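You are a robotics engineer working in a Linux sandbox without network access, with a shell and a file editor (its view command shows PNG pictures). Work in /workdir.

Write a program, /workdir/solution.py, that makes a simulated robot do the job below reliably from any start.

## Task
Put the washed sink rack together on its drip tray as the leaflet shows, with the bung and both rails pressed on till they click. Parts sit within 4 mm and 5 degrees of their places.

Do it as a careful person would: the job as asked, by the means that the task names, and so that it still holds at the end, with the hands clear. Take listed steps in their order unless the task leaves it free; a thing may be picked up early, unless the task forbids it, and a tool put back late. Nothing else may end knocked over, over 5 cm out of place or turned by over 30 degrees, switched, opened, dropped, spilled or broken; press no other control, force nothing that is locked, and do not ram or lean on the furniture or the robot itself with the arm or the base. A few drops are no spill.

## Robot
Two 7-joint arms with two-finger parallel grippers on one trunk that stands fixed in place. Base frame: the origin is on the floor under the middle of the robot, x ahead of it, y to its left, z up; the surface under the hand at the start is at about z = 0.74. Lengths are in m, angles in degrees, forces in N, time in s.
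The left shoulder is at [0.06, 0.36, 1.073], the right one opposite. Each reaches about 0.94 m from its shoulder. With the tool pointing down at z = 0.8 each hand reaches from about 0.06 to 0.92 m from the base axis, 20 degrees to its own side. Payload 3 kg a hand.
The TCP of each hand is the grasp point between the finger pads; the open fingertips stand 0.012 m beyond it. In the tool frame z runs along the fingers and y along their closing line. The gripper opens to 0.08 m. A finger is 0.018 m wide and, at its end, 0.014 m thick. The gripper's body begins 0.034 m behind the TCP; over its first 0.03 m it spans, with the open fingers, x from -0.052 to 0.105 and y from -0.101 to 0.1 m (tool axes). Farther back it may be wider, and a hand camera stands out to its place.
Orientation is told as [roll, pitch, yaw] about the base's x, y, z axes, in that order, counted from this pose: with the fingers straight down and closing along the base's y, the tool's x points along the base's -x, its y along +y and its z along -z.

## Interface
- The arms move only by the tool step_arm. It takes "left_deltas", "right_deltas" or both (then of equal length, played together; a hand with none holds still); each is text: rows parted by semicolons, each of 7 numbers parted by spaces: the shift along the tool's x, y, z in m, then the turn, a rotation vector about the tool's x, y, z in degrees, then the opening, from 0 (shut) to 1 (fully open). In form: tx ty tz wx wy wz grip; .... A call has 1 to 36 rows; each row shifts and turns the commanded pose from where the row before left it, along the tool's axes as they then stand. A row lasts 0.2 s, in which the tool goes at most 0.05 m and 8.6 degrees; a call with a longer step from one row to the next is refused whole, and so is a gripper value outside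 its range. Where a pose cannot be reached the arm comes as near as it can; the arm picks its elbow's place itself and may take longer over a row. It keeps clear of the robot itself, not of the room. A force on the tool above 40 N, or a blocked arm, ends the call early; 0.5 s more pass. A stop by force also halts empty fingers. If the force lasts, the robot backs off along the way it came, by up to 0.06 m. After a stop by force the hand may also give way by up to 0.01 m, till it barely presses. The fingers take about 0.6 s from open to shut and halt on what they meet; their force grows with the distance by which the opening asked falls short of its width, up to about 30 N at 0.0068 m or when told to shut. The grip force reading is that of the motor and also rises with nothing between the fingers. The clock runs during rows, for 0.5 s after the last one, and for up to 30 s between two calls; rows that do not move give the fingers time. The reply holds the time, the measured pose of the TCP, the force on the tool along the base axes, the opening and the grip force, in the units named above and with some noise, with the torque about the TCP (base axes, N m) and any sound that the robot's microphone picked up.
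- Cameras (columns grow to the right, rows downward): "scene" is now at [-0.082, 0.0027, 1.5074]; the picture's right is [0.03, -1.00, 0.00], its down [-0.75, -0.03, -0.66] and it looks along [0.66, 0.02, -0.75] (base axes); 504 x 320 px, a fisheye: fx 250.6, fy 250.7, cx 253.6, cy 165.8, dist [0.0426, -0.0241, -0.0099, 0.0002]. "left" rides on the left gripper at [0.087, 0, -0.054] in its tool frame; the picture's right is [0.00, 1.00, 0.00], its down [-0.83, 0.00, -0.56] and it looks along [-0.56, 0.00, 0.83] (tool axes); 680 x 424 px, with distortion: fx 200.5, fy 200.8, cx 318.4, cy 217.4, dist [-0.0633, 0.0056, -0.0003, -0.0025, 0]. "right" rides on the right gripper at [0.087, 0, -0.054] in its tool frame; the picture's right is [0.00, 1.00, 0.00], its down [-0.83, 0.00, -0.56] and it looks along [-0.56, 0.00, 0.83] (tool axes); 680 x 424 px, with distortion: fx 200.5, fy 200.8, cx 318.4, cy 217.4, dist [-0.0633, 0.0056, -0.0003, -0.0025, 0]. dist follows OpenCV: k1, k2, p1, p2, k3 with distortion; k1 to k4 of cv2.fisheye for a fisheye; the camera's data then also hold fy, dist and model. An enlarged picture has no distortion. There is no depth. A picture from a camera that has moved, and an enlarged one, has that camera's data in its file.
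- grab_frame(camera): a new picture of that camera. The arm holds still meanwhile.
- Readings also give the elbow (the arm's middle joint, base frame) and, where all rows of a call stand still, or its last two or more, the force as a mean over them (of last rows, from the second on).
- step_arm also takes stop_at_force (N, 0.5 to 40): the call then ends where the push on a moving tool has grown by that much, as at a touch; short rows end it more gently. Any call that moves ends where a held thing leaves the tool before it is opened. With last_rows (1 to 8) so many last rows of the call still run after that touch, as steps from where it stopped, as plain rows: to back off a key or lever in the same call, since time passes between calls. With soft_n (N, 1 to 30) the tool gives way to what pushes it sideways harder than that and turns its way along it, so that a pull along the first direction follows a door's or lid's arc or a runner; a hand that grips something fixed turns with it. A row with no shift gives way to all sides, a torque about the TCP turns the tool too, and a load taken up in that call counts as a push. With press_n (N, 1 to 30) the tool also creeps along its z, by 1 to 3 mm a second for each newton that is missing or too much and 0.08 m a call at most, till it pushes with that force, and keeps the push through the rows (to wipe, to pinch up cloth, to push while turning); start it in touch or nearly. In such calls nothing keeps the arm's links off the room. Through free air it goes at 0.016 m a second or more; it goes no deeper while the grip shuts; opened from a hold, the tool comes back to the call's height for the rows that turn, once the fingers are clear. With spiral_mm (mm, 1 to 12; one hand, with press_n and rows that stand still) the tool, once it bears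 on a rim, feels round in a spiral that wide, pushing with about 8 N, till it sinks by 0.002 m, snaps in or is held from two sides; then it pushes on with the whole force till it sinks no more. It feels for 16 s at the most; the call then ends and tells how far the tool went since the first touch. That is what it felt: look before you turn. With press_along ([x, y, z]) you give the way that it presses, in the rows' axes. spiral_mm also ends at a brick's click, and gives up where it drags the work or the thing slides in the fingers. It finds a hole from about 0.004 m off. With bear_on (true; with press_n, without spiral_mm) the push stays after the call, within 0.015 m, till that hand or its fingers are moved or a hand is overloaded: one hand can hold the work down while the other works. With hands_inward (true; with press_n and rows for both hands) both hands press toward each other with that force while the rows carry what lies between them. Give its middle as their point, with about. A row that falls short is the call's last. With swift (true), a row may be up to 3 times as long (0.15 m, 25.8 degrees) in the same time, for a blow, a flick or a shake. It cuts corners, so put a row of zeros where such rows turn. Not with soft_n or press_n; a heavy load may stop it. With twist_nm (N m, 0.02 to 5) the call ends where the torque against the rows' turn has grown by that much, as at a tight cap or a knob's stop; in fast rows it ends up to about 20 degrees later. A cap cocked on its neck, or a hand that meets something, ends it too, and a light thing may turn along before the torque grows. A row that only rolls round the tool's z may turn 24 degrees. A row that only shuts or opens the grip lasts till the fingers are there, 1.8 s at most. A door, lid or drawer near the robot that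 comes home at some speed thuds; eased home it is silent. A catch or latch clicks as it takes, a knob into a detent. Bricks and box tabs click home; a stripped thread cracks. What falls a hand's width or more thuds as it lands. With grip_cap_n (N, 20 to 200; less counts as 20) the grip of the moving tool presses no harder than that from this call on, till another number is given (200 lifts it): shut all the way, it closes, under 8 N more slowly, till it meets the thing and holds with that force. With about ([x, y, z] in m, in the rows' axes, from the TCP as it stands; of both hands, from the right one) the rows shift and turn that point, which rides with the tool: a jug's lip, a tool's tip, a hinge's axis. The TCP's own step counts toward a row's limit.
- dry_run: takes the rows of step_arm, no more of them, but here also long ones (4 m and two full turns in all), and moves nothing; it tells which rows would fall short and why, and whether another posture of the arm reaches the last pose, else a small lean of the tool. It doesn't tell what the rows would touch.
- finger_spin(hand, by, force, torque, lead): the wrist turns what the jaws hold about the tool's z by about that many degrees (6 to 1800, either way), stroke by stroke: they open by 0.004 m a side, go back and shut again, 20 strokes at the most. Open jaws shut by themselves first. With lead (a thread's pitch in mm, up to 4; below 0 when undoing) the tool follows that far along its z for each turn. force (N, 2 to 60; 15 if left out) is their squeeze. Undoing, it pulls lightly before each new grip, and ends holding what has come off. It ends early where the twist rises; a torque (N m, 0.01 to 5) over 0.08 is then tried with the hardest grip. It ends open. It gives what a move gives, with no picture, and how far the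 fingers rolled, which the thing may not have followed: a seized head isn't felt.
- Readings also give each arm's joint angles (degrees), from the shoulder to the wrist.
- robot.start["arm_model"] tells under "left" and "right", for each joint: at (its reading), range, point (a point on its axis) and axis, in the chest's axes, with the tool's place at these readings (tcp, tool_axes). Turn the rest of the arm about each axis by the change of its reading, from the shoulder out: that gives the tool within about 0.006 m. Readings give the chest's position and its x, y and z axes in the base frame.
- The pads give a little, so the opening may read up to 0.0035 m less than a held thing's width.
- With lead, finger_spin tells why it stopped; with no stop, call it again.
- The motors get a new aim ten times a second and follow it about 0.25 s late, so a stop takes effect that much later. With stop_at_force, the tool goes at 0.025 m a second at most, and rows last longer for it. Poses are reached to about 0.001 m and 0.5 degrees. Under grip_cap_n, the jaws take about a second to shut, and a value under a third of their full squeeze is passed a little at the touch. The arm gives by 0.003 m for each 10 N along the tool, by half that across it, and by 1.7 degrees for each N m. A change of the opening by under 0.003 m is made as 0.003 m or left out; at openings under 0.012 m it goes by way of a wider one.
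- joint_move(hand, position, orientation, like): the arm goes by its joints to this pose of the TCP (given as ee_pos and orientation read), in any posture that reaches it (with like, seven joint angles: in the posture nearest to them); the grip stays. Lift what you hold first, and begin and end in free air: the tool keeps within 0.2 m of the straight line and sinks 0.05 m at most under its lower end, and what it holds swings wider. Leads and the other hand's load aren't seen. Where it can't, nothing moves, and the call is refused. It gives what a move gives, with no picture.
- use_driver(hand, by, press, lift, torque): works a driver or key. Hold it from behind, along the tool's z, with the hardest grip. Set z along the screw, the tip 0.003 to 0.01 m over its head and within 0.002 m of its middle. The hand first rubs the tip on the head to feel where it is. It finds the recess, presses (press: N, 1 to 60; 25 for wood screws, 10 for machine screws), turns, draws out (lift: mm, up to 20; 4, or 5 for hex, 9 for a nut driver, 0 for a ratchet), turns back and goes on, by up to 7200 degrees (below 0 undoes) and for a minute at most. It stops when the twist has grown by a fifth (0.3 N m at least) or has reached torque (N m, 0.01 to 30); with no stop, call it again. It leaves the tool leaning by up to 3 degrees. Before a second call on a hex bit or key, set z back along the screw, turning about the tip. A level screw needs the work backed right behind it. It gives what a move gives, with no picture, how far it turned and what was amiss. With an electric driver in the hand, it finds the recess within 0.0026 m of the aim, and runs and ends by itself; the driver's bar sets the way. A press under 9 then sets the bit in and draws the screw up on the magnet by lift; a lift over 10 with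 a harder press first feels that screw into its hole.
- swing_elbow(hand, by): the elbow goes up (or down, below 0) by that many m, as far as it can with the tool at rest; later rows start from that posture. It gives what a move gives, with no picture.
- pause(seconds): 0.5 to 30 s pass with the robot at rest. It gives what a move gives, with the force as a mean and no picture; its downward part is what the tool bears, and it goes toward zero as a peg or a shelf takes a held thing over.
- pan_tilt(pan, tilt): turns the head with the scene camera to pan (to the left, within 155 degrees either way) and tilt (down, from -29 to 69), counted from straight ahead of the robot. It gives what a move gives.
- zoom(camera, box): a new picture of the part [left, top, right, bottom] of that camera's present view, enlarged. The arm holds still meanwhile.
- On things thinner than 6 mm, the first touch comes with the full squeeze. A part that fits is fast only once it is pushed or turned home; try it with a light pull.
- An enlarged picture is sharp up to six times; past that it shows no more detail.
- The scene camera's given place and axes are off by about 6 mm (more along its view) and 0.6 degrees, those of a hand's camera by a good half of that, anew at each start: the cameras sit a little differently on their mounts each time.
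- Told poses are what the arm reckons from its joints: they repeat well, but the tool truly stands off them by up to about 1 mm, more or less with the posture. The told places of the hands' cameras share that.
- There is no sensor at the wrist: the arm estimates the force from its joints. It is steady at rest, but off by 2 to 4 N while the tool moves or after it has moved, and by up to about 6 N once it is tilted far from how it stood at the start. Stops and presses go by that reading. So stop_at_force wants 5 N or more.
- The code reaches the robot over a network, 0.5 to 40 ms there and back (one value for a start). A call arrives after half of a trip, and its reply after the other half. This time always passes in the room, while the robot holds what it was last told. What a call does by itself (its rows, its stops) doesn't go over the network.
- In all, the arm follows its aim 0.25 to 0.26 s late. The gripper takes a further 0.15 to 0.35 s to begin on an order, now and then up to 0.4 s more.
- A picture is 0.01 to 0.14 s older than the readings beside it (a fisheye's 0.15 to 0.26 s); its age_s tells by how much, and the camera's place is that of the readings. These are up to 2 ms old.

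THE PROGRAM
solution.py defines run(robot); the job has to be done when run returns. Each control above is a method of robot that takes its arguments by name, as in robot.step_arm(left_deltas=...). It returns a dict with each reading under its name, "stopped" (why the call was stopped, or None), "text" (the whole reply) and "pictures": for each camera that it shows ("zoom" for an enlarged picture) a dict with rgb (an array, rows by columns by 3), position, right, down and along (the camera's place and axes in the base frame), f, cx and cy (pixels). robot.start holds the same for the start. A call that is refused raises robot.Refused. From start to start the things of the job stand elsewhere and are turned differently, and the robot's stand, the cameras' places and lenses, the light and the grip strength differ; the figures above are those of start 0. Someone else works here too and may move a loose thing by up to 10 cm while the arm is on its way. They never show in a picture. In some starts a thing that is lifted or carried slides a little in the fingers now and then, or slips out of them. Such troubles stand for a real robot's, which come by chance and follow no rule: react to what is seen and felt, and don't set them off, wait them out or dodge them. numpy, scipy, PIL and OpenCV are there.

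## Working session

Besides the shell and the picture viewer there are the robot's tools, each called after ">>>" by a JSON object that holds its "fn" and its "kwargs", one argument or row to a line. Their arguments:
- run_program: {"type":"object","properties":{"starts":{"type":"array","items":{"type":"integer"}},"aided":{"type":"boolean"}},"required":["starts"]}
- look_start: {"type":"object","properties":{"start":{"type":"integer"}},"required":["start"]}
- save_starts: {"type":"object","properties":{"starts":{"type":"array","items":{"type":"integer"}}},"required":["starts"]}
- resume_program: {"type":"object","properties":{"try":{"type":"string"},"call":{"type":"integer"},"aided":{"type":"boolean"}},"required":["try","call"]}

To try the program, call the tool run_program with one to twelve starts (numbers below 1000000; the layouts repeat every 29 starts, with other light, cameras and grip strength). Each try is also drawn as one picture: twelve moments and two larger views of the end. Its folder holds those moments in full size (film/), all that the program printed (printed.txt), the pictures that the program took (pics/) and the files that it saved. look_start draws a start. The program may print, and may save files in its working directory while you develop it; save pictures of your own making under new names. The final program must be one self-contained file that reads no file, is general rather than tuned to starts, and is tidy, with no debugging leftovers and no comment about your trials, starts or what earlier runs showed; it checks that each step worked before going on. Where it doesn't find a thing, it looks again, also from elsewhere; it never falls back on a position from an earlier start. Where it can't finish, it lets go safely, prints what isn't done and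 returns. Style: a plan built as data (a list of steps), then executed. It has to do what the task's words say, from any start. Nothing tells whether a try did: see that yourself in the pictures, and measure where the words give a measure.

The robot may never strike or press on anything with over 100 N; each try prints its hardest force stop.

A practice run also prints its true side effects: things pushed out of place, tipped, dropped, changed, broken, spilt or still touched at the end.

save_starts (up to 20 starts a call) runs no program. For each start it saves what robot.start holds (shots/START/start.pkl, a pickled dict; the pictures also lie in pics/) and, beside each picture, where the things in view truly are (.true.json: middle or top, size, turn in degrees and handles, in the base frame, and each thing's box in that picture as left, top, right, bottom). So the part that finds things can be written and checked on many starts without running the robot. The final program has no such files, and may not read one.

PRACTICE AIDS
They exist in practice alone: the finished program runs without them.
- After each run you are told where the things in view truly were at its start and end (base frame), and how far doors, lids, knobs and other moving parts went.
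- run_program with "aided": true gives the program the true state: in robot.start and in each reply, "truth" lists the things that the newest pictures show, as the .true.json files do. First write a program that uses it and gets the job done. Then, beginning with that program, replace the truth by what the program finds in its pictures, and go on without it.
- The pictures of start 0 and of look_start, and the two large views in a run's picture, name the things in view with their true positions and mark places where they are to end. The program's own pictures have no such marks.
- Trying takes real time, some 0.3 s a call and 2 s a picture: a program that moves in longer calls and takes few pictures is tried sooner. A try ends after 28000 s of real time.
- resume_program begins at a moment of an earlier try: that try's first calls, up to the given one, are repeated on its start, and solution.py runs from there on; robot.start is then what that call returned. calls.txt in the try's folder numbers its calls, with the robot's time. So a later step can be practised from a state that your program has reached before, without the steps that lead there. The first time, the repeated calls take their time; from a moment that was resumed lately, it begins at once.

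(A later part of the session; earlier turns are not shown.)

>>> {"fn": "run_program", "kwargs": {
  "starts": [7007,7008,7009,7010,7011,7012]
}}

```text
start 7007: the program ran to its end; ended at 964 s after 475 calls; force stops 0; side effects: none; picture: runs/070_start7007/film.png
truly, at the start (base frame, m): rack end middle [0.747, -0.12, 0.77], turned -84.0 degrees; rack end middle [0.757, -0.191, 0.77], turned 93.0 degrees; rack rod middle [0.641, 0.493, 0.759], turned 162.0 degrees; rack rod middle [0.671, 0.483, 0.759], turned 162.0 degrees; rack rod middle [0.701, 0.473, 0.759], turned 162.0 degrees; rack rod middle [0.732, 0.463, 0.759], turned 162.0 degrees; rack rod middle [0.762, 0.453, 0.759], turned 162.0 degrees; rack rod middle [0.792, 0.443, 0.759], turned 162.0 degrees; rack rod middle [0.823, 0.433, 0.759], turned 162.0 degrees; plate hoop middle [0.895, -0.269, 0.778], turned -84.0 degrees; plate hoop middle [0.9, -0.309, 0.778], turned -84.0 degrees; chopstick holder middle [0.771, -0.258, 0.785], turned -77.0 degrees; cross divider middle [0.638, -0.323, 0.792], turned -86.0 degrees; drain bung middle [0.574, -0.184, 0.752], turned -85.0 degrees; clamp rail middle [0.567, 0.219, 0.747], turned -9.0 degrees; clamp rail middle [0.587, -0.045, 0.747], turned -14.0 degrees
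truly, at the end (base frame, m): rack end middle [0.775, 0.019, 0.774], turned -90.0 degrees; rack end middle [0.775, 0.249, 0.774], turned 90.0 degrees; rack rod middle [0.853, 0.135, 0.788], turned 0.0 degrees; rack rod middle [0.828, 0.134, 0.788], turned 0.0 degrees; rack rod middle [0.802, 0.134, 0.788], turned 0.0 degrees; rack rod middle [0.775, 0.134, 0.788], turned 0.0 degrees; rack rod middle [0.75, 0.135, 0.788], turned 0.0 degrees; rack rod middle [0.724, 0.134, 0.788], turned 0.0 degrees; rack rod middle [0.697, 0.134, 0.788], turned 0.0 degrees; plate hoop middle [0.775, 0.25, 0.828], turned -89.0 degrees; plate hoop middle [0.775, 0.019, 0.828], turned -90.0 degrees; chopstick holder middle [0.82, -0.038, 0.789], turned -90.0 degrees; cross divider middle [0.82, -0.037, 0.8], turned 90.0 degrees; drain bung middle [0.716, -0.037, 0.76], turned -45.0 degrees; clamp rail middle [0.775, 0.019, 0.801], turned -90.0 degrees; clamp rail middle [0.775, 0.249, 0.801], turned 90.0 degrees
divider: the right arm was stopped: stopped in row 16 (right hand): the held thing left the tool; the commanded pose is now the measured one
divider: the right arm was stopped: stopped in row 13 (right hand): the held thing left the tool; the commanded pose is now the measured one
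The rack is together.

start 7008: the program ran to its end; ended at 809 s after 413 calls; force stops 0; side effects: none; picture: runs/070_start7008/film.png
truly, at the start (base frame, m): rack end middle [0.763, -0.141, 0.77], turned -86.0 degrees; rack end middle [0.785, -0.186, 0.77], turned 90.0 degrees; rack rod middle [0.718, 0.445, 0.759], turned -171.0 degrees; rack rod middle [0.75, 0.45, 0.759], turned -171.0 degrees; rack rod middle [0.781, 0.455, 0.759], turned -171.0 degrees; rack rod middle [0.813, 0.46, 0.759], turned -171.0 degrees; rack rod middle [0.844, 0.464, 0.759], turned -171.0 degrees; rack rod middle [0.876, 0.469, 0.759], turned -171.0 degrees; rack rod middle [0.908, 0.474, 0.759], turned -171.0 degrees; plate hoop middle [0.858, -0.256, 0.778], turned -111.0 degrees; plate hoop middle [0.844, -0.293, 0.778], turned -111.0 degrees; chopstick holder middle [0.59, -0.269, 0.785], turned -110.0 degrees; cross divider middle [0.734, -0.294, 0.792], turned -101.0 degrees; drain bung middle [0.582, -0.191, 0.752], turned -71.0 degrees; clamp rail middle [0.603, 0.205, 0.747], turned -16.0 degrees; clamp rail middle [0.572, -0.041, 0.747], turned 12.0 degrees
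truly, at the end (base frame, m): rack end middle [0.775, 0.25, 0.774], turned 90.0 degrees; rack end middle [0.774, 0.02, 0.774], turned -90.0 degrees; rack rod middle [0.852, 0.134, 0.788], turned 0.0 degrees; rack rod middle [0.827, 0.135, 0.788], turned 0.0 degrees; rack rod middle [0.801, 0.134, 0.788], turned 0.0 degrees; rack rod middle [0.775, 0.135, 0.788], turned 0.0 degrees; rack rod middle [0.749, 0.134, 0.788], turned 0.0 degrees; rack rod middle [0.722, 0.134, 0.788], turned 0.0 degrees; rack rod middle [0.697, 0.134, 0.788], turned 180.0 degrees; plate hoop middle [0.775, 0.019, 0.828], turned -90.0 degrees; plate hoop middle [0.775, 0.25, 0.828], turned 90.0 degrees; chopstick holder middle [0.819, -0.037, 0.789], turned -90.0 degrees; cross divider middle [0.819, -0.036, 0.8], turned 90.0 degrees; drain bung middle [0.715, -0.037, 0.76], turned -20.0 degrees; clamp rail middle [0.774, 0.02, 0.801], turned -90.0 degrees; clamp rail middle [0.775, 0.25, 0.801], turned 90.0 degrees
The rack is together.

start 7009: the program ran to its end; ended at 998 s after 497 calls; force stops 0; side effects: none; picture: runs/070_start7009/film.png
truly, at the start (base frame, m): rack end middle [0.783, -0.139, 0.77], turned -92.0 degrees; rack end middle [0.844, -0.186, 0.77], turned 87.0 degrees; rack rod middle [0.691, 0.443, 0.759], turned -165.0 degrees; rack rod middle [0.722, 0.451, 0.759], turned -165.0 degrees; rack rod middle [0.753, 0.46, 0.759], turned -165.0 degrees; rack rod middle [0.784, 0.468, 0.759], turned -165.0 degrees; rack rod middle [0.814, 0.476, 0.759], turned -165.0 degrees; rack rod middle [0.845, 0.485, 0.759], turned -165.0 degrees; rack rod middle [0.876, 0.493, 0.759], turned -165.0 degrees; plate hoop middle [0.944, -0.251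, 0.778], turned -75.0 degrees; plate hoop middle [0.954, -0.29, 0.778], turned -75.0 degrees; chopstick holder middle [0.811, -0.255, 0.785], turned -115.0 degrees; cross divider middle [0.674, -0.371, 0.792], turned -119.0 degrees; drain bung middle [0.735, -0.246, 0.752], turned -75.0 degrees; clamp rail middle [0.591, 0.236, 0.747], turned 3.0 degrees; clamp rail middle [0.56, -0.002, 0.747], turned 0.0 degrees
truly, at the end (base frame, m): rack end middle [0.775, 0.02, 0.774], turned -90.0 degrees; rack end middle [0.777, 0.25, 0.774], turned 90.0 degrees; rack rod middle [0.855, 0.134, 0.788], turned 180.0 degrees; rack rod middle [0.829, 0.134, 0.788], turned 0.0 degrees; rack rod middle [0.803, 0.135, 0.788], turned 0.0 degrees; rack rod middle [0.776, 0.135, 0.788], turned 0.0 degrees; rack rod middle [0.751, 0.135, 0.788], turned 0.0 degrees; rack rod middle [0.724, 0.136, 0.788], turned 0.0 degrees; rack rod middle [0.698, 0.136, 0.788], turned 0.0 degrees; plate hoop middle [0.777, 0.25, 0.828], turned -90.0 degrees; plate hoop middle [0.775, 0.02, 0.828], turned -90.0 degrees; chopstick holder middle [0.82, -0.038, 0.789], turned -90.0 degrees; cross divider middle [0.819, -0.037, 0.8], turned 89.0 degrees; drain bung middle [0.715, -0.037, 0.76], turned 37.0 degrees; clamp rail middle [0.775, 0.02, 0.801], turned -90.0 degrees; clamp rail middle [0.777, 0.25, 0.801], turned 90.0 degrees
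bung: the right arm was stopped: stopped in row 6 (right hand): the held thing left the tool; the commanded pose is now the measured one
rod 1: the left arm was stopped: stopped in row 5 (left hand): the held thing left the tool; the commanded pose is now the measured one
The rack is together.

start 7010: the program ran to its end; ended at 808 s after 405 calls; force stops 0; side effects: none; picture: runs/070_start7010/film.png
truly, at the start (base frame, m): rack end middle [0.745, -0.123, 0.77], turned -89.0 degrees; rack end middle [0.802, -0.187, 0.77], turned 89.0 degrees; rack rod middle [0.638, 0.469, 0.759], turned 179.0 degrees; rack rod middle [0.67, 0.468, 0.759], turned 179.0 degrees; rack rod middle [0.702, 0.467, 0.759], turned 179.0 degrees; rack rod middle [0.734, 0.466, 0.759], turned 179.0 degrees; rack rod middle [0.766, 0.465, 0.759], turned 179.0 degrees; rack rod middle [0.798, 0.464, 0.759], turned 179.0 degrees; rack rod middle [0.83, 0.464, 0.759], turned 179.0 degrees; plate hoop middle [0.835, -0.305, 0.778], turned -97.0 degrees; plate hoop middle [0.83, -0.345, 0.778], turned -97.0 degrees; chopstick holder middle [0.699, -0.251, 0.785], turned -102.0 degrees; cross divider middle [0.682, -0.331, 0.792], turned -88.0 degrees; drain bung middle [0.578, -0.143, 0.752], turned -127.0 degrees; clamp rail middle [0.58, 0.243, 0.747], turned -6.0 degrees; clamp rail middle [0.607, 0.017, 0.747], turned -12.0 degrees
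truly, at the end (base frame, m): rack end middle [0.774, 0.25, 0.774], turned 91.0 degrees; rack end middle [0.776, 0.019, 0.774], turned -89.0 degrees; rack rod middle [0.853, 0.135, 0.788], turned 1.0 degrees; rack rod middle [0.827, 0.135, 0.788], turned 1.0 degrees; rack rod middle [0.801, 0.134, 0.788], turned 1.0 degrees; rack rod middle [0.775, 0.134, 0.788], turned 1.0 degrees; rack rod middle [0.749, 0.134, 0.788], turned 1.0 degrees; rack rod middle [0.723, 0.134, 0.788], turned 1.0 degrees; rack rod middle [0.697, 0.134, 0.788], turned 0.0 degrees; plate hoop middle [0.774, 0.25, 0.828], turned -89.0 degrees; plate hoop middle [0.776, 0.02, 0.828], turned -89.0 degrees; chopstick holder middle [0.822, -0.037, 0.789], turned -90.0 degrees; cross divider middle [0.822, -0.036, 0.8], turned -89.0 degrees; drain bung middle [0.717, -0.038, 0.759], turned -105.0 degrees; clamp rail middle [0.776, 0.019, 0.801], turned -89.0 degrees; clamp rail middle [0.774, 0.25, 0.801], turned 90.0 degrees
The rack is together.

start 7011: the program ran to its end; ended at 844 s after 430 calls; force stops 0; side effects: none; picture: runs/070_start7011/film.png
truly, at the start (base frame, m): rack end middle [0.777, -0.124, 0.77], turned -97.0 degrees; rack end middle [0.781, -0.187, 0.77], turned 90.0 degrees; rack rod middle [0.724, 0.422, 0.759], turned -155.0 degrees; rack rod middle [0.753, 0.435, 0.759], turned -155.0 degrees; rack rod middle [0.782, 0.449, 0.759], turned -155.0 degrees; rack rod middle [0.811, 0.463, 0.759], turned -155.0 degrees; rack rod middle [0.84, 0.477, 0.759], turned -155.0 degrees; rack rod middle [0.869, 0.49, 0.759], turned -155.0 degrees; rack rod middle [0.898, 0.504, 0.759], turned -155.0 degrees; plate hoop middle [0.84, -0.309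, 0.778], turned -116.0 degrees; plate hoop middle [0.822, -0.345, 0.778], turned -116.0 degrees; chopstick holder middle [0.669, -0.249, 0.785], turned -84.0 degrees; cross divider middle [0.639, -0.334, 0.792], turned -84.0 degrees; drain bung middle [0.641, -0.133, 0.752], turned -85.0 degrees; clamp rail middle [0.612, 0.29, 0.747], turned -10.0 degrees; clamp rail middle [0.609, 0.039, 0.747], turned -1.0 degrees
truly, at the end (base frame, m): rack end middle [0.775, 0.018, 0.774], turned -90.0 degrees; rack end middle [0.773, 0.248, 0.774], turned 90.0 degrees; rack rod middle [0.852, 0.133, 0.788], turned 1.0 degrees; rack rod middle [0.827, 0.134, 0.788], turned 1.0 degrees; rack rod middle [0.801, 0.134, 0.788], turned 1.0 degrees; rack rod middle [0.774, 0.133, 0.788], turned 1.0 degrees; rack rod middle [0.749, 0.133, 0.788], turned 1.0 degrees; rack rod middle [0.722, 0.132, 0.788], turned 1.0 degrees; rack rod middle [0.697, 0.132, 0.788], turned -180.0 degrees; plate hoop middle [0.775, 0.018, 0.828], turned -89.0 degrees; plate hoop middle [0.774, 0.248, 0.828], turned 91.0 degrees; chopstick holder middle [0.821, -0.038, 0.789], turned -89.0 degrees; cross divider middle [0.821, -0.037, 0.8], turned -89.0 degrees; drain bung middle [0.716, -0.039, 0.759], turned -64.0 degrees; clamp rail middle [0.773, 0.248, 0.801], turned 90.0 degrees; clamp rail middle [0.775, 0.018, 0.801], turned 90.0 degrees
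rod 7: the left arm was stopped: stopped in row 5 (left hand): the held thing left the tool; the commanded pose is now the measured one
The rack is together.

start 7012: the program ran to its end; ended at 885 s after 461 calls; force stops 0; side effects: none; picture: runs/070_start7012/film.png
truly, at the start (base frame, m): rack end middle [0.766, -0.107, 0.77], turned -89.0 degrees; rack end middle [0.874, -0.184, 0.77], turned 100.0 degrees; rack rod middle [0.653, 0.458, 0.759], turned -173.0 degrees; rack rod middle [0.685, 0.462, 0.759], turned -173.0 degrees; rack rod middle [0.717, 0.466, 0.759], turned -173.0 degrees; rack rod middle [0.749, 0.47, 0.759], turned -173.0 degrees; rack rod middle [0.78, 0.474, 0.759], turned -173.0 degrees; rack rod middle [0.812, 0.478, 0.759], turned -173.0 degrees; rack rod middle [0.844, 0.482, 0.759], turned -173.0 degrees; plate hoop middle [0.857, -0.285, 0.778], turned -73.0 degrees; plate hoop middle [0.869, -0.323, 0.778], turned -73.0 degrees; chopstick holder middle [0.593, -0.24, 0.785], turned -90.0 degrees; cross divider middle [0.672, -0.346, 0.792], turned -61.0 degrees; drain bung middle [0.694, -0.231, 0.752], turned -88.0 degrees; clamp rail middle [0.563, 0.19, 0.747], turned 0.0 degrees; clamp rail middle [0.596, -0.034, 0.747], turned 11.0 degrees
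truly, at the end (base frame, m): rack end middle [0.773, 0.018, 0.774], turned -90.0 degrees; rack end middle [0.772, 0.249, 0.774], turned 90.0 degrees; rack rod middle [0.851, 0.134, 0.788], turned 0.0 degrees; rack rod middle [0.825, 0.134, 0.788], turned 0.0 degrees; rack rod middle [0.799, 0.134, 0.788], turned 0.0 degrees; rack rod middle [0.773, 0.134, 0.788], turned 0.0 degrees; rack rod middle [0.747, 0.134, 0.788], turned 0.0 degrees; rack rod middle [0.721, 0.134, 0.788], turned 0.0 degrees; rack rod middle [0.695, 0.134, 0.788], turned 0.0 degrees; plate hoop middle [0.773, 0.249, 0.828], turned -90.0 degrees; plate hoop middle [0.773, 0.018, 0.828], turned -90.0 degrees; chopstick holder middle [0.819, -0.039, 0.789], turned -90.0 degrees; cross divider middle [0.82, -0.039, 0.8], turned -90.0 degrees; drain bung middle [0.714, -0.038, 0.76], turned -48.0 degrees; clamp rail middle [0.772, 0.249, 0.801], turned 90.0 degrees; clamp rail middle [0.773, 0.018, 0.801], turned -90.0 degrees
left end: the left arm was stopped: stopped in row 5 (left hand): the held thing left the tool; the commanded pose is now the measured one
left end: the left arm was stopped: stopped in row 11 (left hand): the held thing left the tool; the commanded pose is now the measured one
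The rack is together.
```

```bash
cd /workdir && head -30 runs/070_start7012/calls.txt | cut -c1-220; for d in runs/069_* runs/070_*; do echo $d $(grep -ci click $d/calls.txt) $(grep -ci thud $d/calls.txt); done; ls runs/070_start7012/pics | tail -8
```

```text
1 3.2 s step_arm
2 7.1 s step_arm
3 7.1 s zoom
4 10.6 s step_arm
5 10.6 s zoom
6 13.7 s step_arm
7 13.7 s zoom
8 17.7 s step_arm
9 17.7 s zoom
10 21.2 s step_arm
11 21.2 s zoom
12 24.5 s step_arm
13 24.5 s zoom
14 32.7 s step_arm
15 37.2 s step_arm
16 37.2 s zoom
17 41.1 s step_arm
18 41.1 s zoom
19 44.6 s step_arm
20 44.6 s zoom
21 49.6 s step_arm
22 49.6 s zoom
23 68.5 s step_arm
24 72.8 s step_arm
25 72.8 s zoom
26 76.7 s step_arm
27 76.7 s zoom
28 76.9 s zoom
29 78.0 s step_arm
30 80.2 s step_arm
runs/069_start7001 0 0
runs/069_start7002 0 0
runs/069_start7003 0 0
runs/069_start7004 0 0
runs/069_start7005 0 0
runs/069_start7006 0 0
runs/070_start7007 0 0
runs/070_start7008 0 0
runs/070_start7009 0 0
runs/070_start7010 0 0
runs/070_start7011 0 0
runs/070_start7012 0 0
490_zoom.json
490_zoom.png
491_zoom.json
491_zoom.png
498_zoom.json
498_zoom.png
506_zoom.json
506_zoom.png
```

```bash
cd /workdir && sed -n 1,560p solution.py
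```

```text
"""Puts the sink rack together on its drip tray, in the leaflet's order.

Every part has a small solid model. The hand cameras find the parts by colour and
locate them by fitting the models' edges; a part is located once more in the fingers,
together with its seat, just before it goes in. Lengths are in mm, angles in degrees,
and a pose is a 4x4 matrix in the robot's base frame.
"""
import functools
import itertools
import re
from dataclasses import dataclass

import cv2
import numpy as np
from scipy.optimize import least_squares
from scipy.spatial import KDTree
from scipy.spatial.transform import Rotation

# ---------------------------------------------------------------------------- poses

X, Y, Z = np.eye(3)
NONE = np.zeros(3)
inv = np.linalg.inv
norm = np.linalg.norm


def twist(six):
    """The pose with this shift and rotation vector."""
    pose = np.eye(4)
    pose[:3, :3] = cv2.Rodrigues(np.radians(np.asarray(six[3:], float)))[0]
    pose[:3, 3] = six[:3]
    return pose


def untwist(pose):
    return np.r_[pose[:3, 3], Rotation.from_matrix(pose[:3, :3]).as_rotvec(degrees=True)]


def shift(x=0.0, y=0.0, z=0.0):
    return twist([x, y, z, 0, 0, 0])


def spin(axis, degrees, about=NONE):
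    return shift(*about) @ twist([0, 0, 0, *(axis * degrees)]) @ shift(*np.negative(about))


def moved(pose, points):
    points = np.asarray(points, float)
    return cv2.transform(points.reshape(1, -1, 3), pose[:3]).reshape(points.shape) if points.size else points


def moved_by_each(poses, points):
    return points @ poses[:, :3, :3].transpose(0, 2, 1) + poses[:, None, :3, 3]


def dot(vectors, others):
    return np.einsum("...i,...i->...", vectors, others)


def unit(vectors):
    return vectors / np.maximum(np.sqrt(dot(vectors, vectors)), 1e-9)[..., None]


def heading(pose):
    return np.degrees(np.arctan2(pose[1, 0], pose[0, 0]))


def upright_at(pose):
    return shift(*pose[:3, 3]) @ spin(Z, heading(pose))


def spread_out(points, count):
    """Indices of `count` points that lie far from each other."""
    chosen, gap = [], norm(points - points.mean(0), axis=1)
    for _ in range(min(count, len(points))):
        chosen.append(gap.argmax())
        to_new = norm(points - points[chosen[-1]], axis=1)
        gap = to_new if len(chosen) == 1 else np.minimum(gap, to_new)
    return np.array(chosen)


def box_corners(box, grow=0):
    """A box is a row of its low corner and its high corner."""
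    return np.array(list(itertools.product(*zip(box[:3] - grow, box[3:] + grow))))


def box_gaps(points, boxes):
    """Signed distance from each point to each box."""
    over = np.maximum(boxes[:, :3] - points[:, None], points[:, None] - boxes[:, 3:])
    return norm(np.maximum(over, 0), axis=2) + np.minimum(over.max(2), 0)


def box_pair_gaps(boxes, others, pose):
    """How far each of the other boxes, placed at `pose`, stands off the faces of each box."""
    middles = moved(pose, (others[:, :3] + others[:, 3:]) / 2)
    halves = (others[:, 3:] - others[:, :3]) / 2 @ np.abs(pose[:3, :3]).T
    return (np.maximum(boxes[:, None, :3] - middles, middles - boxes[:, None, 3:]) - halves).max(2)


def behind_boxes(points, eye, boxes, pose, grow):
    """Which points the boxes, grown a little and placed at `pose`, hide from `eye`."""
    local = moved(inv(pose), points)
    ray = moved(inv(pose), eye) - local
    ray[np.abs(ray) < 1e-6] = 1e-6
    low = (boxes[:, :3] - grow - local[:, None]) / ray[:, None]
    high = (boxes[:, 3:] + grow - local[:, None]) / ray[:, None]
    enter, leave = np.minimum(low, high).max(2), np.maximum(low, high).min(2)
    return ((enter < leave) & (leave > 0) & (enter < 1)).any(1)


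DOWN = spin(Y, 180)
HALF_TURN = spin(Z, 180)

# --------------------------------------------------------------------------- shapes
# A shape's origin is the middle of its foot (a rod's: of its axis), x runs along it.

TABLE = 740.0
TRAY_FLOOR, POCKET_TOP = 4.0, 15.6
LEFT_POCKET, RIGHT_POCKET = (0, 150), (0, -80)
HOLDER_POCKET, DRAIN = (45, -137), (-60, -137)
END_HEIGHT, NOTCH_PITCH, NOTCH_DEPTH, NOTCH_BACK = 50.0, 26.0, 11.0, 6.5
RAIL_HEIGHT, ROD_HEIGHT, ROD_HALF, ROD_RADIUS, ROD_CHAMFER = 14.0, 44.0, 121.0, 5.0, 1.0
REST_PITCH, BLOCK_PITCH = 32.0, 40.0


class Shape:
    """Edges that a camera can see, boxes that take up room, and marks that fix its pose.

    Its probes show its colour, and the points of its margin don't. Its flips are the half turns
    that change only its finer edges.
    """

    def __init__(self, colour, spacing=3.0, bright_top=False):
        self.colour, self.spacing, self.bright_top = colour, spacing, bright_top
        self.rows, self.boxes, self.marks, self.probes, self.margin, self.flips = [], [], [], [], [], []

    def line(self, start, end, face, other_face, radius=0.0):
        """An edge between two faces, given by their normals."""
        start, way = np.array(start, float), np.subtract(end, start)
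        count = max(2, int(norm(way) / self.spacing))
        for share in (np.arange(count) + 1) / (count + 1):
            self.rows.append(np.r_[start + share * way, unit(way), face, other_face, radius])

    def tube(self, start, end, radius):
        """The two outlines of a cylinder."""
        for side in (1, -1):
            self.line(start, end, NONE, NONE, side * radius)

    def ring(self, centre, radius, cap, outward, axis=Z, count=24):
        """A round edge; `cap` and `outward` give the signs of its two faces' normals."""
        for angle in np.arange(count) * 2 * np.pi / count:
            spoke = np.cos(angle) * Y + np.sin(angle) * np.cross(axis, Y)
            self.rows.append(np.r_[centre + radius * spoke, np.cross(axis, spoke),
                                   cap * axis, outward * spoke, 0])

    def frame(self, centre, half_x, half_y, cap, outward, corner=0.0):
        """A level rectangle of edges."""
        for side in (1, -1):
            for along, across, length, width in ((X, Y, half_x, half_y), (Y, X, half_y, half_x)):
                middle, arm = centre + side * width * across, (length - corner) * along
                self.line(middle - arm, middle + arm, cap * Z, outward * side * across)

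    def posts(self, half_x, half_y, top):
        for i, j in itertools.product((1, -1), repeat=2):
            self.line((i * half_x, j * half_y, 0), (i * half_x, j * half_y, top), i * X, j * Y)

    def box(self, xs, ys, zs):
        self.boxes.append([min(xs), min(ys), min(zs), max(xs), max(ys), max(zs)])

    def block(self, half_x, half_y, top):
        self.frame(top * Z, half_x, half_y, 1, 1)
        self.frame(NONE, half_x, half_y, -1, 1)
        self.posts(half_x, half_y, top)
        self.box((-half_x, half_x), (-half_y, half_y), (0, top))

    def pocket(self, centre, half_x, half_y, wall, top, corner=1.0):
        """Four walls round an opening."""
        x, y = centre
        self.frame(np.r_[x, y, top], half_x, half_y, 1, -1, corner)
        self.frame(np.r_[x, y, top], half_x + wall, half_y + wall, 1, 1, corner)
        for side in (1, -1):
            self.box((x + side * half_x, x + side * (half_x + wall)), (y - half_y, y + half_y), (0, top))
            self.box((x - half_x, x + half_x), (y + side * half_y, y + side * (half_y + wall)), (0, top))

    def finish(self):
        rows, self.boxes = np.array(self.rows), np.array(self.boxes, float)
        self.points, self.tangents, self.radii = rows[:, :3], rows[:, 3:6], rows[:, 12]
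        self.faces = rows[:, 6:12].reshape(-1, 2, 3)
        clouds = []
        for box in self.boxes:
            axes = [np.linspace(a, b, 2 + int((b - a) / (5 if b - a < 260 else 10)))
                    for a, b in zip(box[:3], box[3:])]
            clouds.append(np.stack(np.meshgrid(*axes), -1).reshape(-1, 3))
        cloud = np.concatenate(clouds)
        self.cloud = cloud[box_gaps(cloud, self.boxes).min(1) > -0.01]
        self.low, self.high = self.cloud.min(0), self.cloud.max(0)
        self.middle = (self.low + self.high) / 2
        self.corners = box_corners(np.r_[self.low, self.high])
        inner = self.cloud - np.clip((self.cloud - self.middle) * 0.3, -3, 3)
        self.probes = np.array(self.probes) if self.probes else inner[spread_out(inner, 28)]
        self.marks = np.array(self.marks) if self.marks else self.probes[:4]
        self.radius = norm(self.high - self.middle)
        pairs = [(i, i + bit) for i in range(8) for bit in (1, 2, 4) if not i & bit]
        self.box_edges = np.concatenate([box_corners(box)[pairs] for box in self.boxes])
        return self


def tray_shape():
    shape = Shape("white", 5, bright_top=True)
    shape.pocket((0, 0), 108, 171, 4, 17.7, corner=14)
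    shape.box((-108, 108), (-171, 171), (0, TRAY_FLOOR))
    shape.spacing = 4
    shape.pocket(LEFT_POCKET, 98.65, 12.6, 3.8, POCKET_TOP)
    shape.pocket(RIGHT_POCKET, 98.65, 12.6, 3.8, POCKET_TOP)
    shape.pocket(HOLDER_POCKET, 35.6, 25.6, 2.85, POCKET_TOP)
    shape.ring(np.r_[DRAIN, POCKET_TOP], 14, 1, 1)
    shape.ring(np.r_[DRAIN, POCKET_TOP], 9.4, 1, -1)
    shape.box(np.add(DRAIN[0], (-10, 10)), np.add(DRAIN[1], (-10, 10)), (0, POCKET_TOP))
    for side, share in itertools.product((1, -1), np.linspace(-0.8, 0.8, 5)):
        shape.margin += [(side * 126, share * 175, 9), (share * 112, side * 189, 9)]
    shape.flips = [HALF_TURN]
    return shape


def end_shape():
    """Its notches are open toward +y."""
    shape, top, floor = Shape("blue"), END_HEIGHT - 0.3, END_HEIGHT - NOTCH_DEPTH
    length, side, back = 97.9, 11.9, -NOTCH_BACK
    shape.frame(NONE, length, side, -1, 1)
    shape.posts(length, side, top)
    shape.line((-length, -side, top), (length, -side, top), Z, -Y)
    shape.box((-length, length), (-side, side), (0, floor))
    shape.box((-length, length), (-side, back), (floor, top))
    cuts = [-length, *(i * NOTCH_PITCH + half for i in range(-3, 4) for half in (-5.5, 5.5)), length]
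    for a, b in zip(cuts[::2], cuts[1::2]):
        shape.line((a, side, top), (b, side, top), Z, Y)
        shape.box((a, b), (-side, side), (floor, top))
    for a, b in zip(cuts[1::2], cuts[2::2]):
        shape.line((a, back, top), (b, back, top), Z, Y)
        shape.line((a, side, floor), (b, side, floor), Z, Y)
        for x, face in ((a, X), (b, -X)):
            shape.line((x, back, top), (x, side, top), Z, face)
            shape.line((x, side, floor), (x, side, top), Y, face)
    for way in (1, -1):
        shape.line((way * length, -side, top), (way * length, side, top), Z, way * X)
        shape.tube((way * 91, 0, top), (way * 91, 0, top + 8), 3.35)
        shape.ring(np.r_[way * 91, 0, top], 3.35, 0, 1, count=12)
        shape.box((way * 88.6, way * 93.4), (-2.4, 2.4), (top, top + 10))
    shape.flips = [spin(axis, 180, top / 2 * Z) for axis in (X, Y, Z)]
    return shape


def rail_shape():
    shape = Shape("blue")
    shape.block(100, 12.03, RAIL_HEIGHT)
    for x, radius in ((91, 3.7), (-91, 3.7), (39, 3.33), (-39, 3.33)):
        shape.ring(np.r_[x, 0, RAIL_HEIGHT], radius, 1, 0, count=20)
    return shape


def holder_shape():
    shape = Shape("blue")
    shape.pocket((0, 0), 32, 22, 3, 89.2, corner=5)
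    shape.frame(NONE, 35, 25, -1, 1, corner=5)
    shape.box((-32, 32), (-22, 22), (0, 3))
    for i, j in itertools.product((1, -1), repeat=2):
        shape.tube((i * 30, j * 20, 2), (i * 30, j * 20, 86), 5)
    shape.flips = [spin(X, 180, 44.6 * Z)]
    return shape


def divider_shape():
    shape = Shape("white")
    shape.block(31, 1.6, 104.5)
    shape.block(1.6, 21.1, 85)
    # Its foot is mostly in shadow.
    shape.probes = [(x, 0, z) for z in (102, 55, 88, 72) for x in (-28, 28, -17, 17)] + [(0, 0, 94), (0, 0, 102)]
    shape.probes += [(0, y, 84) for y in (-19, -10, 10, 19)]
    return shape


def bung_shape():
    shape = Shape("red", 1.5)
    shape.ring(25 * Z, 11, 1, 0, count=32)
    shape.ring(22.8 * Z, 13, 1, 1, count=32)
    shape.ring(8.7 * Z, 13, -1, 1, count=32)
    shape.ring(0.5 * Z, 8.7, -1, 1)
    shape.tube(8.7 * Z, 22.8 * Z, 13)
    shape.tube(1 * Z, 8 * Z, 8.85)
    for half_x, half_y in ((12, 5), (9.2, 9.2), (5, 12)):
        shape.box((-half_x, half_x), (-half_y, half_y), (8.7, 24.5))
    shape.box((-6, 6), (-6, 6), (0, 8.7))
    shape.marks = [NONE, 25 * Z]
    return shape


def hoop_shape():
    shape = Shape("steel", 2)
    shape.tube((-29, 0, 65), (29, 0, 65), 2.97)
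    shape.box((-35, 35), (-2.1, 2.1), (62.9, 67.1))
    for way in (1, -1):
        shape.tube((way * 39, 0, 1), (way * 39, 0, 55), 2.97)
        shape.ring(np.r_[way * 39, 0, 0.3], 2.9, -1, 1)
        shape.box((way * 36.9, way * 41.1), (-2.1, 2.1), (0, 61))
    return shape


def rod_shape():
    shape = Shape("steel")
    shape.tube(-ROD_HALF * X, ROD_HALF * X, ROD_RADIUS)
    for way in (1, -1):
        shape.ring(way * (ROD_HALF - ROD_CHAMFER) * X, ROD_RADIUS, way, 1, axis=X, count=32)
    for half_y, half_z in ((4.6, 1.9), (1.9, 4.6)):
        shape.box((-ROD_HALF, ROD_HALF), (-half_y, half_y), (-half_z, half_z))
    shape.marks = [-ROD_HALF * X, ROD_HALF * X]
    return shape


def block_shape():
    """The wooden block that the hoops stand in."""
    shape = Shape("wood")
    shape.block(55, 35, 15.5)
    return shape


def rest_shape():
    """The notched wooden rest that the rods lie on."""
    shape = Shape("wood", 4)
    cuts = [-124, *(i * REST_PITCH + half for i in range(-3, 4) for half in (-5.4, 5.4)), 124]
    for y in (80, -80):
        shape.frame(y * Y, 124, 10, 0, 1)
        shape.box((-124, 124), (y - 10, y + 10), (0, 14))
        for a, b in zip(cuts[::2], cuts[1::2]):
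            shape.frame(np.r_[(a + b) / 2, y, 18.7], (b - a) / 2, 10, 1, 1)
            shape.box((a, b), (y - 10, y + 10), (14, 18.7))
            shape.probes += [((a + b) / 2, y + aside, 18.7) for aside in (-5, 5)]
    shape.box((-10, 10), (-70, 70), (0, 5.5))
    return shape


def leaflet_shape():
    shape = Shape("white", 6)
    shape.line((0, -210, 0), (0, 210, 0), -X, NONE)
    for y in (210, -210):
        shape.line((0, y, 0), (0, y, 200), -X, NONE)
    shape.box((0, 2), (-210, 210), (0, 290))
    shape.probes = [(0, y, z) for y in range(-200, 201, 25) for z in (5, 30)]
    return shape


SHAPES = {make.__name__.removesuffix("_shape"): make().finish() for make in (
    tray_shape, end_shape, rail_shape, holder_shape, divider_shape, bung_shape,
    hoop_shape, rod_shape, block_shape, rest_shape, leaflet_shape)}

FINGERTIPS = 12.0
HAND_BODY = np.array([
    [-20, -100, -48, 20, 100, -35], [-30, -102, -112, 30, 102, -48], [-62, -62, -280, 62, 62, -112],
    [-55, -18, -88, -28, 18, -46], [72, -14, -88, 110, 14, -50], [25, -6, -105, 75, 6, -66]], float)


def finger_boxes(opening):
    """The room that the fingers take up, in the tool's frame."""
    boxes = []
    for half_x, inner, outer, low, high in ((9, 0, 14.3, -9, 11), (11, 4, 20, -17, -9), (12.5, 8, 25.5, -35, -17)):
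        boxes.append([-half_x, opening / 2 + inner, low, half_x, opening / 2 + outer, high])
        boxes.append([-half_x, -opening / 2 - outer, low, half_x, -opening / 2 - inner, high])
    return np.array(boxes)


@dataclass(eq=False)
class Thing:
    kind: str
    pose: np.ndarray

    @property
    def shape(self):
        return SHAPES[self.kind]

    @property
    def middle(self):
        return moved(self.pose, self.shape.middle)

    @property
    def corners(self):
        return moved(self.pose, self.shape.corners)

    @property
    def cloud(self):
        return moved(self.pose, self.shape.cloud)

    @property
    def tipped(self):
        return bool(self.pose[2, 2] < 0.85)

    @property
    def extent(self):
        """What a picture of the thing should show; a rod may have slid along its axis."""
        return moved(self.pose, self.shape.corners * (1.2 if self.kind == "rod" else 1, 1, 1))

# --------------------------------------------------------------------------- seeing

CELL = 2.0

# How far off a thing may be, in three shifts and three turns: on the table, anywhere, and between the pads.
FLAT, FREE, HELD = np.array([[1, 1, 0, 0, 0, 1], [1, 1, 1, 0.5, 0.5, 0.5], [1.5, 0.4, 1.5, 0.8, 1.5, 0.4]])

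# The nearness to an edge that speaks neither for a pose nor against it.
UNDECIDED = 0.3


class Picture:
    """An undistorted picture of a hand's camera."""

    def __init__(self, shot, arm):
        self.rgb = cv2.GaussianBlur(shot["rgb"].astype(np.float32), (0, 0), 0.9)
        self.told_focus, self.centre = shot["f"], np.array([shot["cx"], shot["cy"]])
        self.size = np.array(self.rgb.shape[1::-1])
        self.arm, self.hand = arm, np.r_[HAND_BODY[:1], finger_boxes(arm.opening)]
        self.tool = camera_pose(shot) @ inv(arm.told_mount)
        self.tool[:3, 3] = arm.pose[:3, 3]
        self.maps, self.known_edges = {}, None

    @property
    def camera(self):
        return self.tool @ self.arm.mount

    @property
    def focus(self):
        return self.told_focus * self.arm.zoom

    def pixels(self, points):
        local = moved(inv(self.camera), points)
        scale = self.focus / np.maximum(local[..., 2], 1.0)
        return np.stack([self.centre[i] + local[..., i] * scale for i in (0, 1)], -1)

    def inside(self, pixels, margin=0):
        x, y = pixels[..., 0], pixels[..., 1]
        return (x >= margin) & (y >= margin) & (x <= self.size[0] - 1 - margin) & (y <= self.size[1] - 1 - margin)

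    def lookup(self, image, pixels, outside, *channel):
        column, row = (np.clip(pixels[..., i] + 0.5, 0, self.size[i] - 1).astype(int) for i in (0, 1))
        return np.where(self.inside(pixels), image[(row, column, *channel)], outside)

    def plan(self, image, corner, cells, outside):
        """The image as it lies on a level grid of CELL-sized cells that begins at `corner`."""
        grid = np.c_[CELL * X, CELL * Y, corner - self.camera[:3, 3]]
        lens = np.array([[self.focus, 0, self.centre[0]], [0, self.focus, self.centre[1]], [0, 0, 1]])
        return cv2.warpPerspective(image, lens @ self.camera[:3, :3].T @ grid, cells,
                                   flags=cv2.INTER_NEAREST | cv2.WARP_INVERSE_MAP, borderValue=outside)

    def sample(self, pixels):
        return cv2.remap(self.rgb, pixels.astype(np.float32), None, cv2.INTER_CUBIC, borderMode=cv2.BORDER_REPLICATE)

    def behind_hand(self, points):
        return behind_boxes(points, self.camera[:3, 3], self.hand, self.tool, 2.5)

    def mask(self, boxes, pose):
        """The pixels that these boxes cover."""
        mask = np.zeros(self.rgb.shape[:2], np.uint8)
        for box in boxes:
            outline = np.clip(self.pixels(moved(pose, box_corners(box, 2))), -3e4, 3e4).astype(np.int32)
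            cv2.fillConvexPoly(mask, cv2.convexHull(outline), 1)
        return mask > 0

    def tint(self, colour):
        """How well each pixel fits a colour, judged against the table's; undecided on the hand."""
        if colour not in self.maps:
            logs = np.log((self.rgb + 6) / (self.arm.table_colour + 6))
            red, blue, light = logs[..., 0] - logs[..., 1], logs[..., 2] - logs[..., 1], logs[..., 1]
            cold = blue - red
            margins = {"blue": [(cold - 0.5) / 0.06],
                       "red": [(red - 0.35) / 0.06],
                       "wood": [(-cold - 0.1) / 0.04, (0.3 - red) / 0.05, (light + 0.1) / 0.1],
                       "white": [(cold - 0.15) / 0.04, (0.55 - cold) / 0.05, (light - 0.15) / 0.1],
                       "steel": [(cold - 0.15) / 0.05, (0.55 - cold) / 0.05]}[colour]
            fits = 0.5 + 0.5 * np.tanh(np.min(margins, axis=0))
            self.maps[colour] = np.where(self.mask(self.hand, self.tool), 0.45, fits).astype(np.float32)
        return self.maps[colour]

    def unexplained(self, colour, known):
        """The tint, undecided where a known thing accounts for it or may hide it; white looks much like steel."""
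        tint = self.tint(colour).copy()
        for thing in known:
            covered = self.mask(thing.shape.boxes, thing.pose)
            most = {(colour, colour): 0.45, ("steel", "white"): 0.6}.get((colour, thing.shape.colour), 1)
            tint[covered] = np.clip(tint[covered], 0.45, most)
        return tint

    def edge_map(self, blur):
        """Nearness to an edge, for eight directions of it."""
        if blur not in self.maps:
            slope_x, slope_y = (cv2.Sobel(self.rgb, -1, *order) / 8 for order in ((1, 0), (0, 1)))
            whole, layers = np.sqrt((slope_x ** 2 + slope_y ** 2).sum(2)), []
            disc = cv2.getStructuringElement(cv2.MORPH_ELLIPSE, (2 * blur - 1,) * 2)
            for angle in np.arange(8) * np.pi / 8:
                slope = norm(slope_y * np.cos(angle) - slope_x * np.sin(angle), axis=2)
                strength = (slope / (whole + 1e-3)) ** 6 * slope ** 2 / (slope ** 2 + (4 * np.median(whole)) ** 2)
                layers.append(cv2.GaussianBlur(cv2.dilate(strength, disc), (0, 0), blur / 2))
            self.maps[blur] = np.dstack(layers).astype(np.float16)
        return self.maps[blur]

    def account_for(self, things):
        """Notes for each pixel the directions of these things' edges there; the leaflet's print runs every way."""
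        self.known_edges = np.zeros((*self.rgb.shape[:2], 2), np.float32)
        width = int(7 * self.focus / (self.camera[2, 3] - TABLE)) + 3
        lines = np.concatenate([self.pixels(moved(thing.pose, thing.shape.box_edges)) for thing in things])
        for start, end in sorted(np.clip(lines, -3e4, 3e4), key=lambda line: norm(line[1] - line[0])):
            cv2.line(self.known_edges, start.astype(int), end.astype(int), unit(end - start).tolist(), width)
        for thing in things:
            if thing.kind == "leaflet":
                self.known_edges[self.mask(thing.shape.boxes, thing.pose)] = 1e3

    def nearness(self, pixels, ways, blur, skew):
        """How near the pixels are to an edge that runs their way, unless a known thing has one there within `skew`."""
        direction = np.round(np.arctan2(ways[..., 1], ways[..., 0]) * 8 / np.pi).astype(int) % 8
        nearness = self.lookup(self.edge_map(blur), pixels, UNDECIDED, direction)
        if self.known_edges is not None:
            known = np.stack([self.lookup(self.known_edges, pixels, 0, i) for i in (0, 1)], -1)
            nearness[(np.abs(dot(known, unit(ways))) > np.cos(np.radians(skew))) & (nearness > UNDECIDED)] = UNDECIDED
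        return nearness


def model_edges(thing, picture, others):
    """The thing's edge points that the picture should show, and the ways along and across each."""
    shape, eye, turn = thing.shape, picture.camera[:3, 3], thing.pose[:3, :3]
    points, along = moved(thing.pose, shape.points), shape.tangents @ turn.T
    across = np.cross(along, points - eye)
    apart = np.maximum(norm(across, axis=1), 2 * np.abs(shape.radii) + 1e-6)
    across = unit(across)
    points = points + across * (shape.radii / np.sqrt(1 - (shape.radii / apart) ** 2))[:, None]
    if shape.bright_top:
        across *= -np.sign(dot(shape.faces[:, 1] @ turn.T, across))[:, None]
    sight = unit(eye - points)
    facing = dot(shape.faces @ turn.T, sight[:, None]).max(1) > 0.1
    seen = (facing | (shape.radii != 0)) & picture.inside(picture.pixels(points), 5)
    seen &= np.abs(dot(along, sight)) < 0.96
    seen[seen] = ~picture.behind_hand(points[seen])
    for other in [thing] + [other for other in others if other is not thing]:
        if seen.any():
            grow = -0.3 if other is thing else 0.7
            bounds = np.r_[other.shape.low, other.shape.high][None]
            near = seen.copy()
            near[seen] = behind_boxes(points[seen], eye, bounds, other.pose, 1)
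            seen[near] = ~behind_boxes(points[near], eye, other.shape.boxes, other.pose, grow)
    return points[seen], along[seen], across[seen]


def edge_offers(picture, points, along, across, reach, rising):
    """For each point the strongest edges within `reach` across it: offsets, weights, mm per pixel.

    With `rising`, only edges count at which the picture gets brighter along `across`.
    """
    pixels = picture.pixels(points)
    tangent = unit(picture.pixels(points + 0.1 * along) - pixels)
    normal = tangent[:, ::-1] * (1, -1)
    scale = dot(picture.pixels(points + 0.1 * across) - pixels, normal) / 0.1
    normal, scale = normal * np.sign(scale)[:, None], np.abs(scale)
    span = np.minimum(reach * scale + 2, 90)
    steps = int(np.clip(2 * span.max(), 8, 70))
    ticks = np.arange(-steps, steps + 1) * (span / steps)[:, None]
```

```bash
cd /workdir && sed -n '1985,2145p' solution.py; grep -n -i "click" solution.py; echo ---; grep -n -i -E "start [0-9]|trial|earlier run|debug|TODO|truth|pickle|imwrite|\.json|\.pkl" solution.py; cmp solution.py runs/070_start7012/solution.py && cmp solution.py runs/069_start7001/solution.py && echo same
```

```text
            slots = [rest.pose @ slot for rest in self.loose("rest") for slot in CARRIED["rest"][1]]
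            taken = [rod.middle for rod in self.loose("rod") if rod not in self.dropped]
            slots.sort(key=lambda slot: -min([norm(slot[:3, 3] - middle) for middle in taken], default=-slot[0, 3]))
            return [slot @ turn for slot in slots[:1] for turn in ALIKE[kind]]
        on_floor = [self.placed["tray"].pose @ shift(0, y, TRAY_FLOOR) for y in (-35, -20)]
        on_rods = [shift(z=ROD_HEIGHT + ROD_RADIUS) @ place for place in on_floor if kind == "rail"]
        places = on_rods if "rod 1" in self.placed else on_floor
        return [place @ turn for place in places for turn in (np.eye(4), HALF_TURN)]

    # ---- putting in

    def line_up(self, step, place, side):
        """Holds the load near its seat, on that side if there is room, and locates both; gives the seat."""
        load, base = self.load, self.placed[step.base]
        seat = base.pose @ place
        hovers = [shift(0, way * ASIDE.get(step.kind, 0), step.depth + SAG + 6) @ load.tool_for(seat)
                  for way in (side, -side, 0)]
        self.travel(load.arm, max(hovers, key=lambda tool: min(
            load.arm.reach_to_spare(tool), self.room_at(tool, load.grip.width), 4)))
        picture, found = self.look_at_load(seat)
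        self.follow_rack([picture], seat[:3, 3])
        self.correct_hold(picture, self.second_opinion(picture, found, base) if step.kind == "hoop" else found)
        bases = [thing for thing in self.placed.values() if thing.kind == base.kind]
        found = fit(bases, [picture], np.array([0.5, 0.5, 0.4, 0, 0, 0.15]), self.things, upright_at(seat))
        return (found.move if found.support > 0.45 else np.eye(4)) @ base.pose @ place

    def lower(self, step, seat):
        """Lowers the load into its seat, feeling round if it sticks; tells whether it went in."""
        load, arm = self.load, self.load.arm
        arm.go(shift(z=step.depth + SAG + 6) @ load.tool_for(seat), pace=8)
        if not arm.feel(shift(z=step.depth + 3) @ load.tool_for(seat), 10, 4):
            arm.trim(0.45)
        if self.sink(seat, step.slack, 1.5 if step.depth < 20 else 3):
            return True
        sag = load.height_over(seat) - step.depth
        if sag > 2:
            load.hold = load.slide(min(sag / norm(arm.pose[2, [0, 2]]), SAG)) @ load.hold
            return False
        self.sight_load(seat)
        if load.height_over(seat) > step.slack:
            arm.feel_round()
            arm.feel(shift(z=min(-load.height_over(seat) - 2, 0)) @ arm.aim, 8, 2)
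            self.check_grip()
        return load.height_over(seat) < step.slack

    @staticmethod
    def press(arm, force):
        arm.follow([shift(z=-i) @ arm.aim for i in range(1, 30)], stop_at_force=force)

    def put_in(self, step, seat):
        """Puts the load in, clicks it home if it has a catch, lets go and sees that it sits."""
        load, base = self.load, self.placed[step.base]
        arm, clicks = load.arm, load.arm.clicks
        place = min(step.places, key=lambda place: norm((base.pose @ place - seat)[:3, :3]))
        for attempt in range(TRIES):
            seat = self.line_up(step, place, -arm.sign * (-1) ** attempt)
            if self.lower(step, seat):
                if step.clicks and arm.clicks == clicks:
                    if attempt and step.slack > step.depth:
                        arm.feel_round()
                    self.press(arm, 28)
                if not step.clicks or arm.clicks > clicks or attempt > 0:
                    break
            elif attempt and not step.clicks and load.height_over(seat) < 6.5:
                # It stops a little short each time, so it is home and has slid in the fingers.
                break
            arm.go(shift(z=max(step.depth + 12 - load.height_over(seat), 5)) @ arm.aim, pace=6)
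        else:
            raise Trouble(f"the {step.name} does not go in")
        self.let_go()
        for force in (28, 35):
            if step.clicks and arm.clicks == clicks:
                self.poise_over(arm, load.part, tool_pose(load.part.middle, arm.posture(arm.aim)[3]))
                self.press(arm, force)
                self.lift_off(arm)
        seated = self.sits(arm, load.part, base, place)
        if step.clicks and arm.clicks > clicks:
            load.part.pose = base.pose @ place
        elif step.clicks or not seated:
            if seated and step.kind == "rail" and load.part in self.dropped:
                # A rail looks the same upside down, but does not click that way.
                load.part.pose = load.part.pose @ spin(X, 180, load.part.shape.middle)
            self.dropped.add(load.part)
            raise Trouble(f"the {step.name} does not {'click' if seated else 'sit in its place'}")

    def sits(self, arm, part, base, place):
        """Looks whether the part is in its place; if not, notes where it is."""
        part.pose = base.pose @ place
        picture = arm.look(np.r_[part.corners, part.middle + 40 * np.array([X, -X, Y, -Y])])
        self.follow_rack([picture], part.middle)
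        part.pose = base.pose @ place
        if part.kind == "end" and right_way_round(part, [picture], self.things) is not part:
            part.pose = part.pose @ HALF_TURN
            return False
        found = fit([part], [picture], 0.7 * FREE, self.things, shift(*part.middle))
        if found.support < 0.55:
            found = best_fit([part], [picture], near_and_far(*1.5 * FREE), self.things, shift(*part.middle))
        off = untwist(shift(*-part.middle) @ found.move @ shift(*part.middle))
        if found.support < 0.42 or norm(off[:3]) > 3.5 or norm(off[3:]) > 4.5:
            part.pose = found.move @ part.pose
            return False
        return True

    # ---- steps

    def free_hand(self):
        """After a mishap: puts back what is held, else lowers it where it is, and looks for what was lost."""
        arm, load = self.active, self.load
        if load and load.firm:
            load.hold = load.first_hold
            try:
                self.use(arm)
                return self.set_down(load.refuge, look=False)
            except Trouble:
                arm.feel(shift(z=TABLE - arm.aim[2, 3]) @ arm.aim, 8, 3)
        self.load = None
        if load:
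            arm.set_grip(load.grip.width + 4)
        arm.go(arm.aim @ shift(z=-30), pace=8)
        if load:
            load.part.pose = load.landing()
            self.dropped.add(load.part)
            self.begun = load.part
            self.find_again(load.part)

    def do(self, step):
        for attempt in range(MISHAPS):
            try:
                if attempt:
                    self.free_hand()
                seat = self.fetch(step)
                part = self.load.part
                self.put_in(step, seat)
                self.placed[step.name] = part
                return
            except Trouble as trouble:
                print(f"{step.name}: {trouble}")
        raise Trouble(f"the {step.name} failed {MISHAPS} times")

    def withdraw(self):
        """Leaves both hands empty and clear of the work."""
        if self.load:
            self.free_hand()
        for arm in self.arms.values():
            self.park(arm)


def run(robot):
    job = Job(robot)
    try:
        job.survey()
        for step in PLAN:
            job.do(step)
    except (Trouble, robot.Refused) as trouble:
        print(f"Stopping: {trouble}")
    try:
        job.withdraw()
    except (Trouble, robot.Refused) as trouble:
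        print(f"The hands are not clear: {trouble}")
    undone = [step.name for step in PLAN if step.name not in job.placed]
    print("Not done: " + ", ".join(undone) if undone else "The rack is together.")
916:        self.zoom, self.table_colour, self.clicks = 1.0, None, 0
965:            self.clicks += bool(re.search(r"heard:.*(snap|click)", reply["text"]))
1620:    clicks: bool = False
1628:    Step("bung", "bung", "tray", shift(*DRAIN, 7), 8.7, slack=10, clicks=True),
1633:    Step("left rail", "rail", "left end", shift(z=END_HEIGHT), 10, slack=4, clicks=True),
1634:    Step("right rail", "rail", "right end", shift(z=END_HEIGHT), 10, slack=4, clicks=True),
2035:        """Puts the load in, clicks it home if it has a catch, lets go and sees that it sits."""
2037:        arm, clicks = load.arm, load.arm.clicks
2042:                if step.clicks and arm.clicks == clicks:
2046:                if not step.clicks or arm.clicks > clicks or attempt > 0:
2048:            elif attempt and not step.clicks and load.height_over(seat) < 6.5:
2056:            if step.clicks and arm.clicks == clicks:
2061:        if step.clicks and arm.clicks > clicks:
2063:        elif step.clicks or not seated:
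2065:                # A rail looks the same upside down, but does not click that way.
2068:            raise Trouble(f"the {step.name} does not {'click' if seated else 'sit in its place'}")
---
617:        trial = [Thing(thing.kind, about @ twist(move) @ inv(about) @ thing.pose) for thing in group]
619:        for picture, thing in itertools.product(pictures, trial):
620:            points, along, across = model_edges(thing, picture, trial + rest)
same
```

```bash
cd /workdir && python3 - <<'E'
from PIL import Image
import glob
ds=sorted(glob.glob('runs/069_*')+glob.glob('runs/070_*'))
W,H=420,300
sheet=Image.new('RGB',(W*4,H*3))
for i,d in enumerate(ds):
    p=sorted(glob.glob(d+'/pics/*_zoom.png'),key=lambda s:int(s.split('/')[-1].split('_')[0]))[-1]
    im=Image.open(p).convert('RGB'); im.thumbnail((W,H))
    sheet.paste(im,(i%4*W,i//4*H))
sheet.save('/tmp/final_sheet.png')
E
```

```text
(no output)
```

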